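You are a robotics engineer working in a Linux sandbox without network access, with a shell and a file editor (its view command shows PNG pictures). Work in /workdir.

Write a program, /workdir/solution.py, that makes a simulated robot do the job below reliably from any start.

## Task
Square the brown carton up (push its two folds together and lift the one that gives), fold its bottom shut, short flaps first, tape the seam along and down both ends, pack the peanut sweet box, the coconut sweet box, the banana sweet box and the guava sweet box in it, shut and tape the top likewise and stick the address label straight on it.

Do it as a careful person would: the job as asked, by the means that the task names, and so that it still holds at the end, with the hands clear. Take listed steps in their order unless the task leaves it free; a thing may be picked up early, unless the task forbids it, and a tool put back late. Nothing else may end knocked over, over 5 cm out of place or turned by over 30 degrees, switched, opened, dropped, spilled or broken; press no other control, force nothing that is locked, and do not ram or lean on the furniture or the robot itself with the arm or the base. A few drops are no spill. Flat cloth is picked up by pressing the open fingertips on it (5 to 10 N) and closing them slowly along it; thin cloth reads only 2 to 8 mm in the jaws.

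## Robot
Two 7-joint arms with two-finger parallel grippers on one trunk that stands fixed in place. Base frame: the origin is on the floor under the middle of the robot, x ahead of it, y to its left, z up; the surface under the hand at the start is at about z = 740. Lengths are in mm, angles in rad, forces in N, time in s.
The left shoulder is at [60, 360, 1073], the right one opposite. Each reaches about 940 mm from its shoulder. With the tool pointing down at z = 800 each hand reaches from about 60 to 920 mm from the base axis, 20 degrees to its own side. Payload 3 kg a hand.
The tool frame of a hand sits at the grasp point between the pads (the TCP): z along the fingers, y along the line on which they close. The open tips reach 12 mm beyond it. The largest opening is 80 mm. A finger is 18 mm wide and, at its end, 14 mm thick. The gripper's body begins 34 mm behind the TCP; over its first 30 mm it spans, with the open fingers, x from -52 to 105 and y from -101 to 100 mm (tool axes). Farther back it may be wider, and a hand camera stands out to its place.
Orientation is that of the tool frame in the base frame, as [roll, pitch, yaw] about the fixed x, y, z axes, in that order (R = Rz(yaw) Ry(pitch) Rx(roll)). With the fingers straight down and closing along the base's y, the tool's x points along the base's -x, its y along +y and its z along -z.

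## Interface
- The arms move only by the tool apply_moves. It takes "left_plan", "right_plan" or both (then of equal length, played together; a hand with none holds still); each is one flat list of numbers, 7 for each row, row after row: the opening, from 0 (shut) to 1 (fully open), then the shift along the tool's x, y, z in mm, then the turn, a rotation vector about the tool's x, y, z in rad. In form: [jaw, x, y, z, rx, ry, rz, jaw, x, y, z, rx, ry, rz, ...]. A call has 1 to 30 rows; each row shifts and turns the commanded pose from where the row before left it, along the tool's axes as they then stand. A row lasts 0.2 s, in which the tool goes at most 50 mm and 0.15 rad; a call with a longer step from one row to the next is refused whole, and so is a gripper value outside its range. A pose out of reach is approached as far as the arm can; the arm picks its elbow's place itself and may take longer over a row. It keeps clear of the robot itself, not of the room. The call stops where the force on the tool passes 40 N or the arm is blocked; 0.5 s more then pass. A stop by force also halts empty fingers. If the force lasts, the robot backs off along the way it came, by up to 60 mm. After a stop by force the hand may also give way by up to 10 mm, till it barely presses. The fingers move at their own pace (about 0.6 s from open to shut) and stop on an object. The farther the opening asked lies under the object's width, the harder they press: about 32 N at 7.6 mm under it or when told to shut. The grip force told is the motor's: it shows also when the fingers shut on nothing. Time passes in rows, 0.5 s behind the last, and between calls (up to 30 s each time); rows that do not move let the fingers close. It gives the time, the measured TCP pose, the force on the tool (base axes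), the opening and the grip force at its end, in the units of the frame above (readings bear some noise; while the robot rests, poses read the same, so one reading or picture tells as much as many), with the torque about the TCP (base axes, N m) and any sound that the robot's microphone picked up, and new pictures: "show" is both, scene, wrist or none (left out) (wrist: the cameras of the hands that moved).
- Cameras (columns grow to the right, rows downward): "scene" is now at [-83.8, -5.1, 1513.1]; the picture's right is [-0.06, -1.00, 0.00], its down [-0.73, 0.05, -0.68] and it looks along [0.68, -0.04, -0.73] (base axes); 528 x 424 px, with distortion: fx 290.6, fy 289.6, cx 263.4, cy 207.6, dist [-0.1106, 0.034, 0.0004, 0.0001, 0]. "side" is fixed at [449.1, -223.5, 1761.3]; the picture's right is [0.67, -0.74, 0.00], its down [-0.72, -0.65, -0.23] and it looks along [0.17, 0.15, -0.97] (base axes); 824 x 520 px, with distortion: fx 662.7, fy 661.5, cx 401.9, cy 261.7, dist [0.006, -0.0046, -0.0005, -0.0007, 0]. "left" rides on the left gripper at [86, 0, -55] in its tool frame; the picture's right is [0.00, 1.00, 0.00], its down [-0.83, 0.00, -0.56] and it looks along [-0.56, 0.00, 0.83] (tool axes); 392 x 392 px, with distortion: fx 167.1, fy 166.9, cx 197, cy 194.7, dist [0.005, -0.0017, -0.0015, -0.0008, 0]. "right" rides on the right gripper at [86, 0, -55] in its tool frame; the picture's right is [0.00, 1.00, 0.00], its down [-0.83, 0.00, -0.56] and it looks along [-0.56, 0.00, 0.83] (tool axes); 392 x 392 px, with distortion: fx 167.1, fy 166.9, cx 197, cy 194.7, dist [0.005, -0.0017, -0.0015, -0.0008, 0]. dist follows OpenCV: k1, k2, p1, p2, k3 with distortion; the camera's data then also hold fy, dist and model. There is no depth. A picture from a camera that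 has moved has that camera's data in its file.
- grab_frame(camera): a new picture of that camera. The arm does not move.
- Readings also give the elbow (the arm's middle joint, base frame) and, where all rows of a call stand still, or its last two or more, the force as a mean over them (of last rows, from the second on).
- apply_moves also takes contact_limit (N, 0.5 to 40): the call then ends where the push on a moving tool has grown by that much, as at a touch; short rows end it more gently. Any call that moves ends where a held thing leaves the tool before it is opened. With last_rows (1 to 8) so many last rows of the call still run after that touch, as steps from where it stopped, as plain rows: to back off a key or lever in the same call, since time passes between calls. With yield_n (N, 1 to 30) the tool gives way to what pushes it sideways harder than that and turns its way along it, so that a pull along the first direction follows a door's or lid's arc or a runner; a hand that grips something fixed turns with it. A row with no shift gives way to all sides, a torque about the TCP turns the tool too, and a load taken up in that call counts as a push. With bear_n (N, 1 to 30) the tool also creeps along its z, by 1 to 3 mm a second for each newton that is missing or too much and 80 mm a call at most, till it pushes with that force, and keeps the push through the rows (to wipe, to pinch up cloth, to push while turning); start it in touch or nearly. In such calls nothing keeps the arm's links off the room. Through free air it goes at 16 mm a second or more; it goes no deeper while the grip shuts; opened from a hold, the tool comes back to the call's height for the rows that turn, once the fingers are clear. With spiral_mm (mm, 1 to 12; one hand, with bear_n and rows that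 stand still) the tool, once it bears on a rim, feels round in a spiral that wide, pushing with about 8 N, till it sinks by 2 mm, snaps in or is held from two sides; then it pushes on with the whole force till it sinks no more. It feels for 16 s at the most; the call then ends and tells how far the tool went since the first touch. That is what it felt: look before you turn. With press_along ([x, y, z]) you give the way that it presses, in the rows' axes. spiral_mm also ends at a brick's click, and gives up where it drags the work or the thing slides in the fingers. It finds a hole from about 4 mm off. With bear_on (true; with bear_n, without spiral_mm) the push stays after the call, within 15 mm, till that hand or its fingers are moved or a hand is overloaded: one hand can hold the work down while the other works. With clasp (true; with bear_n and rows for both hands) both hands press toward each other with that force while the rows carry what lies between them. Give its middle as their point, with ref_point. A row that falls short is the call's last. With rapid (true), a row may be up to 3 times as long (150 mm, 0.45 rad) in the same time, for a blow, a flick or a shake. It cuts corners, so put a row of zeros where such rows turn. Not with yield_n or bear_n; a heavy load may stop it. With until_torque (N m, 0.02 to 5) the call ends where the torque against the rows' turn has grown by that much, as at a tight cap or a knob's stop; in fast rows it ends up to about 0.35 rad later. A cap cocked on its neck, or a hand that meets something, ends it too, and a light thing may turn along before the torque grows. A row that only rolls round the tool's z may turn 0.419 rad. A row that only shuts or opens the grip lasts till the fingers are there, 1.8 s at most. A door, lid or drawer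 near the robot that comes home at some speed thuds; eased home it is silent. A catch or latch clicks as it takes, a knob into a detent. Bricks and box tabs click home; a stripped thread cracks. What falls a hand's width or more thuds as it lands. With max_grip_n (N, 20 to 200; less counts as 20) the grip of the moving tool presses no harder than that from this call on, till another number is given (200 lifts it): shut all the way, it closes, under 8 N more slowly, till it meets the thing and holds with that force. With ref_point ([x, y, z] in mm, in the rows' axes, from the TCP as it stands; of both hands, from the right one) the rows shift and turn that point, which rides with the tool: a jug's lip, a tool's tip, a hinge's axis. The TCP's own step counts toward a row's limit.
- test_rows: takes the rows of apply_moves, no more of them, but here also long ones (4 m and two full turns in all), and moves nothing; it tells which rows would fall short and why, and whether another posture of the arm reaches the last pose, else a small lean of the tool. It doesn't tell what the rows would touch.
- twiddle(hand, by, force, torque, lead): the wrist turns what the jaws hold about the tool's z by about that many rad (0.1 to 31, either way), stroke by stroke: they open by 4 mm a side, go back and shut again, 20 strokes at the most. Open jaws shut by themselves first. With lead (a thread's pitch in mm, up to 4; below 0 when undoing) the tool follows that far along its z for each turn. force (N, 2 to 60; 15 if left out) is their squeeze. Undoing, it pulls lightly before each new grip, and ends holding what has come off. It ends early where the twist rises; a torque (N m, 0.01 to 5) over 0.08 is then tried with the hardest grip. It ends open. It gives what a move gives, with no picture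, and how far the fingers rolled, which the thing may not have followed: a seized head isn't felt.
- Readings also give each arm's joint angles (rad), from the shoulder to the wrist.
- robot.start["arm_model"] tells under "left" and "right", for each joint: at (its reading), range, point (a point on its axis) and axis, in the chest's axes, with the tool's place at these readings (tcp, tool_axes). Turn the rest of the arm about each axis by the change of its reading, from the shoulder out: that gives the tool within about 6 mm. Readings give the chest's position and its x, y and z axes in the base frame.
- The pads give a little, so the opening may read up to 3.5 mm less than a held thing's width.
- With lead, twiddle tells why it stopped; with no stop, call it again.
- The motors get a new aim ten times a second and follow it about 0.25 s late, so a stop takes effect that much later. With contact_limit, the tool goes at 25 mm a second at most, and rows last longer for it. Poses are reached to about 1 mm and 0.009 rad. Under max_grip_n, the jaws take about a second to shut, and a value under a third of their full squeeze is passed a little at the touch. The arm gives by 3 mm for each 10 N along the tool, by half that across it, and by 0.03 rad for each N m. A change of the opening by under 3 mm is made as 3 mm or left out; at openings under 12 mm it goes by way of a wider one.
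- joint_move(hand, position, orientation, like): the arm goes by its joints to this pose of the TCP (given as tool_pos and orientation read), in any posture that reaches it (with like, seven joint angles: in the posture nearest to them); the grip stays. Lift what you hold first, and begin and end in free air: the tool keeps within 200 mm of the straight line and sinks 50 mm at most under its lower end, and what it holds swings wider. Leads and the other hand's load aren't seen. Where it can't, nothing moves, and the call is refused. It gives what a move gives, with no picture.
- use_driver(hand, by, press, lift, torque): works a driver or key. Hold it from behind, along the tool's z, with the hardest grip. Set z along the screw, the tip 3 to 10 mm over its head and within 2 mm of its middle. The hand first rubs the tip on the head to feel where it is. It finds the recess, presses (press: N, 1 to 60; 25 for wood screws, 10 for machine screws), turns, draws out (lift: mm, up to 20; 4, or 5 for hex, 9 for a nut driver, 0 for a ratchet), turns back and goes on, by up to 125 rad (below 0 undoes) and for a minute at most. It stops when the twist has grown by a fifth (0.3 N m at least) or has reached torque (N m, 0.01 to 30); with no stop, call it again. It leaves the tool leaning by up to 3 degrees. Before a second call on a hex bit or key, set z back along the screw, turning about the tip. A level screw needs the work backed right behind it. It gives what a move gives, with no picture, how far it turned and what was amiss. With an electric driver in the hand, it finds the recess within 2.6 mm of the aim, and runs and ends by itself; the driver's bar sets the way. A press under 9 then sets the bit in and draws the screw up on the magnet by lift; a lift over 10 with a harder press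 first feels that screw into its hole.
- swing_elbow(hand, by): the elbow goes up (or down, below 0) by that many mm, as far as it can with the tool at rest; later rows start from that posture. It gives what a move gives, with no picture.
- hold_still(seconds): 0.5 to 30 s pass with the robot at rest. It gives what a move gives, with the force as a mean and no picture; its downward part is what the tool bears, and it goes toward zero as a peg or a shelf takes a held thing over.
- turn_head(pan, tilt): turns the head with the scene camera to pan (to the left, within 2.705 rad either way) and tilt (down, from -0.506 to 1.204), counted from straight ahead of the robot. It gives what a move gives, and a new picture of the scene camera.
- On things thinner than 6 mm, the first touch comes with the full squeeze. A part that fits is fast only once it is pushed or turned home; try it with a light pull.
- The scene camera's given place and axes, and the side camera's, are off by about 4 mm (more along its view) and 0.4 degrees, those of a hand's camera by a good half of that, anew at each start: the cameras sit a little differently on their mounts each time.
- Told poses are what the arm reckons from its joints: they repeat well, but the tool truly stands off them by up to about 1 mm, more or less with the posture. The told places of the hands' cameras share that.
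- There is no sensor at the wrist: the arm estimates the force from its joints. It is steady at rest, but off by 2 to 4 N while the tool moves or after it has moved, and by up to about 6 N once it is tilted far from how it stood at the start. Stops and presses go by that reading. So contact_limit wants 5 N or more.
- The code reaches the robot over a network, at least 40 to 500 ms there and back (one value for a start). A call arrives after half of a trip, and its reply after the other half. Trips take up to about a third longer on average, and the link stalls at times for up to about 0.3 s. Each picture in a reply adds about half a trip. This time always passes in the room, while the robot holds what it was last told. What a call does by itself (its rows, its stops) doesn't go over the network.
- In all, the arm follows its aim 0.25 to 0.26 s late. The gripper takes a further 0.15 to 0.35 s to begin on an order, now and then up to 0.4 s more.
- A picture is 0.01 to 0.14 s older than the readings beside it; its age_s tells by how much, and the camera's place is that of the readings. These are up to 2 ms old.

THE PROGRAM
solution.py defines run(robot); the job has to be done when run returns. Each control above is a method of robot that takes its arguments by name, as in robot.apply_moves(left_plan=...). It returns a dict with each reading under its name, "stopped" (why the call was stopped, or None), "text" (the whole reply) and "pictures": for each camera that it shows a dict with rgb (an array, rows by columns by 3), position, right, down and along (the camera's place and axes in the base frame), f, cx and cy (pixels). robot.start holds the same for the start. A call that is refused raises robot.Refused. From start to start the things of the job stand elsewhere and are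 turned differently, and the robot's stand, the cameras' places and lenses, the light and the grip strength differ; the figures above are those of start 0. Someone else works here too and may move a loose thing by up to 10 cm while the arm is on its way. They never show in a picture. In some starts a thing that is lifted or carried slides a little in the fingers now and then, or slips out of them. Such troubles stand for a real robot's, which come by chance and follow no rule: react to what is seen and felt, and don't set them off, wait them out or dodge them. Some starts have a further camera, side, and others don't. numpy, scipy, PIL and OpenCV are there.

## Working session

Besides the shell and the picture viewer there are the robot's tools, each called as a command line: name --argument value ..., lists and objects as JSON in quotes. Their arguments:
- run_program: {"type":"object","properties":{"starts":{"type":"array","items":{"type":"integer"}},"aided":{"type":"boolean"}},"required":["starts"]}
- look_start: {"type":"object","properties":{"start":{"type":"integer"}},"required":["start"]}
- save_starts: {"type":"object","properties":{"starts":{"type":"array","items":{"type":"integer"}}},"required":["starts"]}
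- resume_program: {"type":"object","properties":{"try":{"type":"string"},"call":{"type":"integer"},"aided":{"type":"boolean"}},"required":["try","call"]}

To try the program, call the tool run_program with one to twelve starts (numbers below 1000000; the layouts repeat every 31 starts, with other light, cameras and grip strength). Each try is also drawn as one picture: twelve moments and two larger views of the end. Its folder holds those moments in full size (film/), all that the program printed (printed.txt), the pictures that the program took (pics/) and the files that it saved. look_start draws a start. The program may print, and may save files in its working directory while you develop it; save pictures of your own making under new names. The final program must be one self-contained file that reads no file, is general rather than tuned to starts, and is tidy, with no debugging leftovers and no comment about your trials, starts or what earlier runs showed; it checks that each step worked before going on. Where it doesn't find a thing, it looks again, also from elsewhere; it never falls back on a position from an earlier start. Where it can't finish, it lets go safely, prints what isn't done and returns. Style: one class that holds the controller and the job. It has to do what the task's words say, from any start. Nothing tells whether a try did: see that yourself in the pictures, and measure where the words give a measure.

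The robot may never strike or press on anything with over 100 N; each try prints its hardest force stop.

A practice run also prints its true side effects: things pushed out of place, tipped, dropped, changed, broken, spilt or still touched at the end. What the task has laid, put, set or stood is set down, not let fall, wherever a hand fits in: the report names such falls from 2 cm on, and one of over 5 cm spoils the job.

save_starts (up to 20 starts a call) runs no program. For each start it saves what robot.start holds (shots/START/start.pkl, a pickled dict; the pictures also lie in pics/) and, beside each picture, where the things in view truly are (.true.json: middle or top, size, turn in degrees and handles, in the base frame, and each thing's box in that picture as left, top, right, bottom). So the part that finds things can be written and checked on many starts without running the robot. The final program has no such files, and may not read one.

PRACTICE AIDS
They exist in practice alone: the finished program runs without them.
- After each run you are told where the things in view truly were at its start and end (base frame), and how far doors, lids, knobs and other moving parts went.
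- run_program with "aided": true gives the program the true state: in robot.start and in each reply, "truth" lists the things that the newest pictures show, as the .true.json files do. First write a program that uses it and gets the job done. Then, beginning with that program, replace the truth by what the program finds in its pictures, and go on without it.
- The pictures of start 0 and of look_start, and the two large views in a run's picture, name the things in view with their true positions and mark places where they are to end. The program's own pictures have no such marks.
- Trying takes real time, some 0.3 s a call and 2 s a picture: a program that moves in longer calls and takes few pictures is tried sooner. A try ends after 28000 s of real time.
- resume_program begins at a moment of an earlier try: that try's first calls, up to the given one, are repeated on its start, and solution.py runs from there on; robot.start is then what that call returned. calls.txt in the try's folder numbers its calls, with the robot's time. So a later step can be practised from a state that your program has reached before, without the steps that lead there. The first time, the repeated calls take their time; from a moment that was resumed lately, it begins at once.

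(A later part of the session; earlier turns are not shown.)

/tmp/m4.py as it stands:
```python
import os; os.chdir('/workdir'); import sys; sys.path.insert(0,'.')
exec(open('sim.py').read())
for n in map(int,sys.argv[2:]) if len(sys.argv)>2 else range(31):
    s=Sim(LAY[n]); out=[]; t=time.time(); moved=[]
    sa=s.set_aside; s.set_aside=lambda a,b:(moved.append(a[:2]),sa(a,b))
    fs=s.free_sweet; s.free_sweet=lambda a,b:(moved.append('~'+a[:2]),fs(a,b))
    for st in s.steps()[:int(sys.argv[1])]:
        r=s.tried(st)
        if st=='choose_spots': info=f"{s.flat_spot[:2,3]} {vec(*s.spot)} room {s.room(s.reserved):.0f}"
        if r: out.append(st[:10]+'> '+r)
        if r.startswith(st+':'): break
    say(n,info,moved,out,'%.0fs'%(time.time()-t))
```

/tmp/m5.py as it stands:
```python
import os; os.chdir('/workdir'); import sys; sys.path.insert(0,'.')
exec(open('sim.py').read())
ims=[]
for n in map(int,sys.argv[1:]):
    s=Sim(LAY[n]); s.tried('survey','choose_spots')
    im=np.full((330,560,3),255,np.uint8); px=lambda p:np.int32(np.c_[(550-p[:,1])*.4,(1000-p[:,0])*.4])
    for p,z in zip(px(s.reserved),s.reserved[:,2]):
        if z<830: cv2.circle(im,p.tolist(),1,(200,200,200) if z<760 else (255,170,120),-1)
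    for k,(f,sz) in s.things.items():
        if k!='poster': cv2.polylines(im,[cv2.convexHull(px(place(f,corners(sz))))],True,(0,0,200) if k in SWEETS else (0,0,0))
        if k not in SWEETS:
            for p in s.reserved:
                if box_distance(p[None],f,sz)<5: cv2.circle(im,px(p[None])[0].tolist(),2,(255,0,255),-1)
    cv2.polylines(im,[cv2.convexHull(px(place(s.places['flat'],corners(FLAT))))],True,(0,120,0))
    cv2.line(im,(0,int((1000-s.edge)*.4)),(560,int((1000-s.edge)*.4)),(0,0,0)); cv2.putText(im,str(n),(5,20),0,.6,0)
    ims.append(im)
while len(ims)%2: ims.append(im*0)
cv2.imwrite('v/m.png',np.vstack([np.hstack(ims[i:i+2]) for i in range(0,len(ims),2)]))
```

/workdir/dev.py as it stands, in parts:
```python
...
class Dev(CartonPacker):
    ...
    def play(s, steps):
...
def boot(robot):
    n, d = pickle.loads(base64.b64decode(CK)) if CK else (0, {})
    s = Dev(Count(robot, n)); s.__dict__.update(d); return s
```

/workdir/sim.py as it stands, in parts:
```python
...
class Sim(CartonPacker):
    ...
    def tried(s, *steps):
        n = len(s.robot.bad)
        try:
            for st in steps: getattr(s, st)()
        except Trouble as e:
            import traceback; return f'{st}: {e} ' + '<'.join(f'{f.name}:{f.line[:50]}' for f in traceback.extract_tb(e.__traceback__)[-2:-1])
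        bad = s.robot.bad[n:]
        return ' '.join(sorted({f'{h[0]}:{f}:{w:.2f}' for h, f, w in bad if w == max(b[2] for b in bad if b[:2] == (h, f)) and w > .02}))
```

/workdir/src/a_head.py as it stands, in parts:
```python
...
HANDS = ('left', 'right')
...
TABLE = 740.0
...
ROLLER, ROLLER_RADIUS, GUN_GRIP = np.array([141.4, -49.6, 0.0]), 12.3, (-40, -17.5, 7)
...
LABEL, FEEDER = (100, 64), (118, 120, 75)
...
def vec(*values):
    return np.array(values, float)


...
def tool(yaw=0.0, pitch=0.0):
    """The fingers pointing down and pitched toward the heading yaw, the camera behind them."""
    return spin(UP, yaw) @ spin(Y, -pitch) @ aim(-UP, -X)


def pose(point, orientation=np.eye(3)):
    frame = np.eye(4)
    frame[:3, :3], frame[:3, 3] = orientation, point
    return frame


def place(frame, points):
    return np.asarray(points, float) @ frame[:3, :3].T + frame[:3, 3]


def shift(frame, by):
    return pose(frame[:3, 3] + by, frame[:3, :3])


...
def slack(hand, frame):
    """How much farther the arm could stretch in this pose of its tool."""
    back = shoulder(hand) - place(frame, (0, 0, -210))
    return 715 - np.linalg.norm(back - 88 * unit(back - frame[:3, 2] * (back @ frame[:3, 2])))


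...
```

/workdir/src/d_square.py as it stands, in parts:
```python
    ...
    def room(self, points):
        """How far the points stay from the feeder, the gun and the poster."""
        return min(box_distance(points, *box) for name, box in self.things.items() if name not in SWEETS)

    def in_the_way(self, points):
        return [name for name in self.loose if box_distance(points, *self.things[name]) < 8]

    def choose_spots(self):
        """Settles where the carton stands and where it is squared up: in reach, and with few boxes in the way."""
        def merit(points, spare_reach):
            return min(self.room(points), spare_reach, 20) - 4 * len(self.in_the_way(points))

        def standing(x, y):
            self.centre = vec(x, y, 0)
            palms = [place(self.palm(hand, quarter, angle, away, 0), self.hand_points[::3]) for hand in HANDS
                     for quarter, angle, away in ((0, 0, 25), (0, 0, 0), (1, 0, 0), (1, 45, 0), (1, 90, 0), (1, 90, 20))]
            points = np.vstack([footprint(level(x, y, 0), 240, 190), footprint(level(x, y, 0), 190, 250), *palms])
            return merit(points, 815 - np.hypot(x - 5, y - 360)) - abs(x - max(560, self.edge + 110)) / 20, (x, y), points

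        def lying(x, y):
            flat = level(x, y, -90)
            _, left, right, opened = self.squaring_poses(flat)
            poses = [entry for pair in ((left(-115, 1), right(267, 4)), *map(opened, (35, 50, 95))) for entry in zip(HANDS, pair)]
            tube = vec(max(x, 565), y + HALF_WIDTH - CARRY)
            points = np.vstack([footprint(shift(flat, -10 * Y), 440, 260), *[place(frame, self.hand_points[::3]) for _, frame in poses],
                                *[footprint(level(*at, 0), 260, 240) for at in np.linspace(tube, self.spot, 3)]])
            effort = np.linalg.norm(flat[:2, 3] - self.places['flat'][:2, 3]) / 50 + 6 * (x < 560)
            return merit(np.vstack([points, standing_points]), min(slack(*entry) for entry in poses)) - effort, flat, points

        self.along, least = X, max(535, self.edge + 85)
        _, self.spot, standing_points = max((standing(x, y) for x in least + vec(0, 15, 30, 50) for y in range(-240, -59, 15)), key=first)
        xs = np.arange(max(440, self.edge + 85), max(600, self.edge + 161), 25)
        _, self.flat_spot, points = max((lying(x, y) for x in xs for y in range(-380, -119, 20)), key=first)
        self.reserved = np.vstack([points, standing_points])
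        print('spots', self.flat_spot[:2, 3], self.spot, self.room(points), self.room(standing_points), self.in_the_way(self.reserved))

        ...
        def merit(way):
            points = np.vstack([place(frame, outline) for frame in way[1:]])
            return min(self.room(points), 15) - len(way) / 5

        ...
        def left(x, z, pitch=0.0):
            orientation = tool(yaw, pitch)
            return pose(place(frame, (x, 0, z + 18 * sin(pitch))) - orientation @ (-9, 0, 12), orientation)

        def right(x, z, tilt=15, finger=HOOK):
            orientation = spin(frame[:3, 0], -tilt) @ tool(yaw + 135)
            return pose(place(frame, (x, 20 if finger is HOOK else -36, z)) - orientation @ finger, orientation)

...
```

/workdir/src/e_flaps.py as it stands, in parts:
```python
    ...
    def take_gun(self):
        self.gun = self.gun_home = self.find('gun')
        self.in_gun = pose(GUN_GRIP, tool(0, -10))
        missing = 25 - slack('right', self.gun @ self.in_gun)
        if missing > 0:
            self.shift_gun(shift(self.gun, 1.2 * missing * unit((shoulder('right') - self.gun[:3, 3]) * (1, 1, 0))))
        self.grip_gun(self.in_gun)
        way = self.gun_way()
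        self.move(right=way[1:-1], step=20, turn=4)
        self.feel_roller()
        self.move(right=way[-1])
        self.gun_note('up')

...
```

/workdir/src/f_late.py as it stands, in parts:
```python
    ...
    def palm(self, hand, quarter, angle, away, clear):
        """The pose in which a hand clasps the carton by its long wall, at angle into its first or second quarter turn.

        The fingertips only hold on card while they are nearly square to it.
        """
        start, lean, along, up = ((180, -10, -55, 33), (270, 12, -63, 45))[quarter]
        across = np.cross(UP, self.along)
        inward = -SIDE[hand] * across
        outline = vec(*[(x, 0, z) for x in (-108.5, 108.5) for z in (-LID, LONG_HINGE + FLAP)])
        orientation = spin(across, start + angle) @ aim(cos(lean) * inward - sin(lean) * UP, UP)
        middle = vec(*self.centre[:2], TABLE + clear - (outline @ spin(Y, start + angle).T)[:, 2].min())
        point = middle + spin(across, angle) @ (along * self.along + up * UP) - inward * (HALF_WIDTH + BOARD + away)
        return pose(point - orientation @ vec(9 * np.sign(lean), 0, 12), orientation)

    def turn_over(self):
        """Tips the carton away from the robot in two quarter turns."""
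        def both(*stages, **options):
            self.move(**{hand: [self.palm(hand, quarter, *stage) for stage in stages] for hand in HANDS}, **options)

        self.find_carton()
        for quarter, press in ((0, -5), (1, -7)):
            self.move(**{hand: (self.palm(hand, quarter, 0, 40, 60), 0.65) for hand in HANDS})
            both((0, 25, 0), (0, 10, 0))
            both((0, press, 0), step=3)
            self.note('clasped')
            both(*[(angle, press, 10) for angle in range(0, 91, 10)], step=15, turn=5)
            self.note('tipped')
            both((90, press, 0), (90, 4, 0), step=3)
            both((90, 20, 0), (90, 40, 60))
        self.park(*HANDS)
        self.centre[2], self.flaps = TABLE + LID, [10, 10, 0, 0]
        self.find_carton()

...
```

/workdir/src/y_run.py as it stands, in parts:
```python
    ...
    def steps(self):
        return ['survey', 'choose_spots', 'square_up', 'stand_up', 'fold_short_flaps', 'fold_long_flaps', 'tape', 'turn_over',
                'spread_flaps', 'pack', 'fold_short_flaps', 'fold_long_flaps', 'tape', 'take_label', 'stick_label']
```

```bash
cd /workdir; cp /tmp/m4.py /tmp/m5.py .; time python3 m4.py 4 | cut -c1-220
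```

```text
0 [ 591. -280.] [ 571. -195.] room 26 [] ['stand_up> r:grip:0.09 r:stand_up:0.13'] 2s
1 [ 635. -240.] [615. -90.] room 22 ['pe', 'ba'] [] 3s
2 [ 604. -240.] [ 609. -150.] room 24 [] [] 2s
3 [ 637. -300.] [ 587. -180.] room 40 [] ['stand_up> r:grip:0.18 r:stand_up:0.19'] 2s
4 [ 587. -160.] [ 567. -195.] room 25 [] [] 2s
5 [ 581. -340.] [ 535. -240.] room 7 [] ['stand_up> r:grip:0.34 r:stand_up:0.34'] 2s
6 [ 718. -180.] [673. -60.] room 24 ['ba'] ['stand_up> r:stand_up:0.04'] 3s
7 [ 581. -280.] [ 565. -195.] room 30 [] ['stand_up> r:grip:0.06 r:stand_up:0.17'] 2s
8 [ 635. -300.] [ 615. -135.] room 33 ['pe', 'ba', '~ba'] ['stand_up> r:grip:0.18 r:stand_up:0.19'] 3s
9 [ 689. -200.] [654. -90.] room 20 ['ba', '~ba'] [] 2s
10 [ 583. -120.] [ 565. -195.] room 22 ['pe'] [] 2s
11 [ 612. -180.] [ 567. -195.] room 34 ['gu'] [] 2s
12 [ 612. -240.] [ 567. -195.] room 30 [] [] 2s
13 [ 602. -300.] [ 550. -210.] room 21 ['pe'] ['stand_up> r:grip:0.19 r:stand_up:0.19'] 2s
14 [ 635. -300.] [ 600. -165.] room 24 ['pe', 'ba'] ['stand_up> r:grip:0.18 r:stand_up:0.19'] 3s
15 [ 581. -360.] [ 535. -225.] room 44 [] ['stand_up> r:grip:0.44 r:stand_up:0.44'] 2s
16 [ 587. -340.] [ 567. -195.] room 22 ['pe'] ['stand_up> r:grip:0.36 r:stand_up:0.36'] 2s
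17 [ 658. -260.] [ 598. -165.] room 29 ['ba', 'pe'] [] 3s
18 [ 656. -280.] [ 596. -165.] room 30 [] ['stand_up> r:grip:0.08 r:stand_up:0.09'] 2s
19 [ 660. -260.] [ 585. -180.] room 17 [] [] 2s
20 [ 612. -320.] [ 567. -195.] room 26 ['ba', 'pe', '~pe'] ['stand_up> r:grip:0.29 r:stand_up:0.30'] 3s
21 [ 566. -280.] [ 535. -225.] room 26 ['ba', 'pe'] ['stand_up> r:grip:0.08 r:stand_up:0.50'] 3s
22 [ 581. -200.] [ 565. -195.] room 23 [] ['stand_up> r:stand_up:0.05'] 2s
23 [ 656. -260.] [ 611. -150.] room 20 ['pe'] [] 2s
24 [ 440. -140.] [ 535. -150.] room 12 ['pe'] [] 4s
25 [ 560. -260.] [ 565. -195.] room 29 [] ['stand_up> r:grip:0.05 r:stand_up:0.15'] 2s
26 [ 440. -300.] [ 535. -240.] room 0 [] ['stand_up> r:grip:0.12 r:stand_up:0.26'] 2s
27 [ 662. -260.] [ 602. -150.] room 51 ['ba'] [] 2s
28 [ 658. -120.] [ 613. -150.] room 25 ['pe'] [] 2s
29 [ 710. -200.] [ 635. -120.] room 30 [] ['square_up> square_up: the left hand would meet the banana square_up:'] 1s
30 [ 583. -280.] [ 535. -225.] room 16 [] ['square_up> square_up: the left hand would meet the peanut square_up:'] 2s
real	1m10.200s
user	1m10.006s
sys	0m0.284s
```

```bash
cd /workdir; sed -i 's/\*map(opened, (35, 50, 95))/*map(opened, (35, 42, 50, 58, 65, 95))/' src/d_square.py; python3 m4.py 15 29 30 22 1 24 9 13 26 | cut -c1-400
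cat > exp/full.py <<'E'

def run(robot):
    s = boot(robot); steps = s.steps(); names = [n + '2' * (n in steps[:i]) for i, n in enumerate(steps)]
    todo = [(a, lambda s, b=b: getattr(s, b)()) for a, b in zip(names, steps)]
    s.play(todo[names.index(FROM) if FROM else 0:names.index(UNTIL) + 1 if UNTIL else None])
E
python3 - <<'E'
s=open('/workdir/mk').read()
s=s.replace("    if len(sys.argv) > 2:","    import os; src += '\\nFROM, UNTIL = %r, %r\\n' % (os.environ.get('FROM') or (sys.argv[3] if len(sys.argv) > 3 else None), os.environ.get('UNTIL'))\n    if len(sys.argv) > 2:")
open('/workdir/mk','w').write(s)
E
```

```text
29 [ 685. -220.] [ 635. -120.] room 23 ['~pe'] [] 6s
30 [ 583. -280.] [ 535. -225.] room 16 [] ['square_up> square_up: the left hand would meet the peanut square_up:'] 2s
22 [ 581. -200.] [ 565. -195.] room 23 ['~gu'] ['stand_up> r:stand_up:0.05'] 6s
1 [ 635. -240.] [615. -90.] room 22 ['pe', 'ba'] [] 7s
24 [ 440. -140.] [ 535. -150.] room 12 ['pe'] ['turn_over> turn_over: the left hand would meet the feeder both:'] 6s
9 [ 689. -200.] [654. -90.] room 20 ['ba', '~ba'] [] 6s
13 [ 602. -300.] [ 550. -210.] room 21 ['pe', '~gu'] ['stand_up> r:grip:0.19 r:stand_up:0.19'] 7s
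26 [ 440. -300.] [ 535. -240.] room 0 [] ['stand_up> r:grip:0.12 r:stand_up:0.26', 'turn_over> turn_over: the left hand would meet the label both:'] 4s
```

```bash
cd /workdir; python3 - <<'E'
p='src/d_square.py'; s=open(p).read()
s=s.replace("""            palms = [place(self.palm(hand, quarter, angle, away, 0), self.hand_points[::3]) for hand in HANDS
                     for quarter, angle, away in ((0, 0, 25), (0, 0, 0), (1, 0, 0), (1, 45, 0), (1, 90, 0), (1, 90, 20))]""","""            palms = [low(self.palm(hand, quarter, angle, away, 0)) for hand in HANDS
                     for quarter in (0, 1) for angle in (0, 30, 60, 90) for away in (-5, 20)]""")
s=s.replace("*[place(frame, self.hand_points[::3]) for _, frame in poses]","*[low(frame) for _, frame in poses]")
s=s.replace("""        def standing(x, y):""","""        def low(frame):
            points = place(frame, self.hand_points)
            return points[points[:, 2] < TABLE + FEEDER[2] + 20]

        def standing(x, y):""")
s=s.replace("((left(-115, 1), right(267, 4)),","((left(-118, 1), right(270, 4)),")
open(p,'w').write(s)
E
sed -i 's/(270, 12, -63, 45)/(270, 14, -66, 43)/; s/(1, -7))/(1, -8))/' src/f_late.py
sed -i "s/f'{f.name}:{f.line\[:50\]}'/f'{f.name}:{f.lineno}'/" sim.py
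python3 m4.py 15 30 24 26 5 | cut -c1-400; cat src/*.py > /tmp/all.py
```

```text
30 [ 558. -280.] [ 550. -210.] room 21 [] ['square_up> square_up: the left hand would meet the peanut square_up:822'] 2s
24 [ 565. -160.] [ 535. -150.] room -10 ['pe'] ['square_up> square_up: the left hand would meet the feeder square_up:812'] 3s
26 [ 440. -300.] [ 535. -240.] room -2 [] ['stand_up> r:grip:0.12 r:stand_up:0.26', 'turn_over> turn_over: the left hand would meet the label both:1071'] 4s
5 [ 606. -340.] [ 550. -240.] room -1 [] ['square_up> square_up: the left hand would meet the label square_up:813'] 1s
```

```bash
cd /workdir; sed -n '822p;812,813p' /tmp/all.py; sed -i "s/    im=np.full((330,560,3)/    im=np.full((300,520,3)/" m5.py; python3 m5.py 5 24 26 30
```

```text
        self.move(left=self.way_to('left', left(-115, 25), 0.75), right=self.way_to('right', right(267, 25), 1.0))
        self.move(left=left(-115, 1), right=right(267, 4), step=6)
        self.move(left=[shift(self.target['left'], -out * frame[:3, 0] + up * UP) for out, up in ((15, 0), (60, 60), (160, 200))])
```

View /workdir/v/m.png

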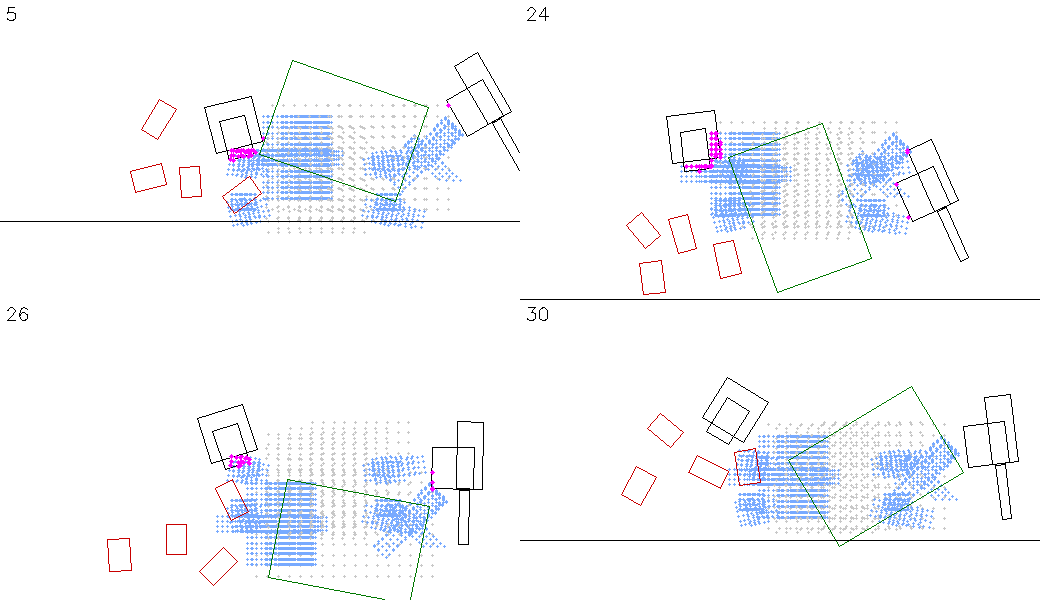

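```bash
cd /workdir; python3 - <<'E'
p='src/d_square.py'; s=open(p).read()
s=s.replace("""        def merit(points, spare_reach):
            return min(self.room(points), spare_reach, 20) - 4 * len(self.in_the_way(points))
""","""        def merit(points, spare_reach, cleared=()):
            return min(self.room(points), spare_reach, 20) - 4 * len(set(self.in_the_way(points)) - set(cleared))
""")
s=s.replace("return merit(np.vstack([points, standing_points]), min(slack(*entry) for entry in poses)) - effort, flat, points","return merit(points, min(slack(*entry) for entry in poses), self.in_the_way(standing_points)) - effort, flat, points")
s=s.replace("max(535, self.edge + 85)","max(505, self.edge + 85)").replace("least + vec(0, 15, 30, 50) for y in range(-240, -59, 15)","least + np.arange(0, 61, 15) for y in range(-270, -59, 15)")
s=s.replace("poses = [entry for pair in ((left(-118, 1), right(270, 4)), *map(opened, (35, 42, 50, 58, 65, 95))) for entry in zip(HANDS, pair)]","""pairs = [(left(-118, 1), right(270, 4)), *map(opened, (35, 42, 50, 58, 65, 95))]
            poses = [entry for pair in pairs for entry in zip(HANDS, pair)] + [('left', shift(pairs[-1][0], 25 * Y))]""")
open(p,'w').write(s)
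p='src/e_flaps.py'; s=open(p).read()
s=s.replace("self.in_gun = pose(GUN_GRIP, tool(0, -10))","self.in_gun = pose(GUN_GRIP, tool(0, np.interp(self.centre[0], [505, 545], [-20, -10])))")
open(p,'w').write(s)
E
python3 m4.py 15 30 24 26 5 | cut -c1-400; ./mk exp/full.py
```

```text
30 [ 508. -280.] [ 550. -210.] room 21 ['~ba'] ['stand_up> r:grip:0.04 r:stand_up:0.20'] 6s
24 [ 440. -120.] [ 520. -165.] room 6 ['pe', 'ba'] [] 11s
26 [ 440. -260.] [ 505. -255.] room 6 ['ba'] ['stand_up> r:stand_up:0.10'] 6s
5 [ 531. -360.] [ 531. -255.] room 0 [] ['stand_up> r:grip:0.42 r:stand_up:0.42', 'turn_over> turn_over: the left hand would meet the label both:1072'] 3s
```

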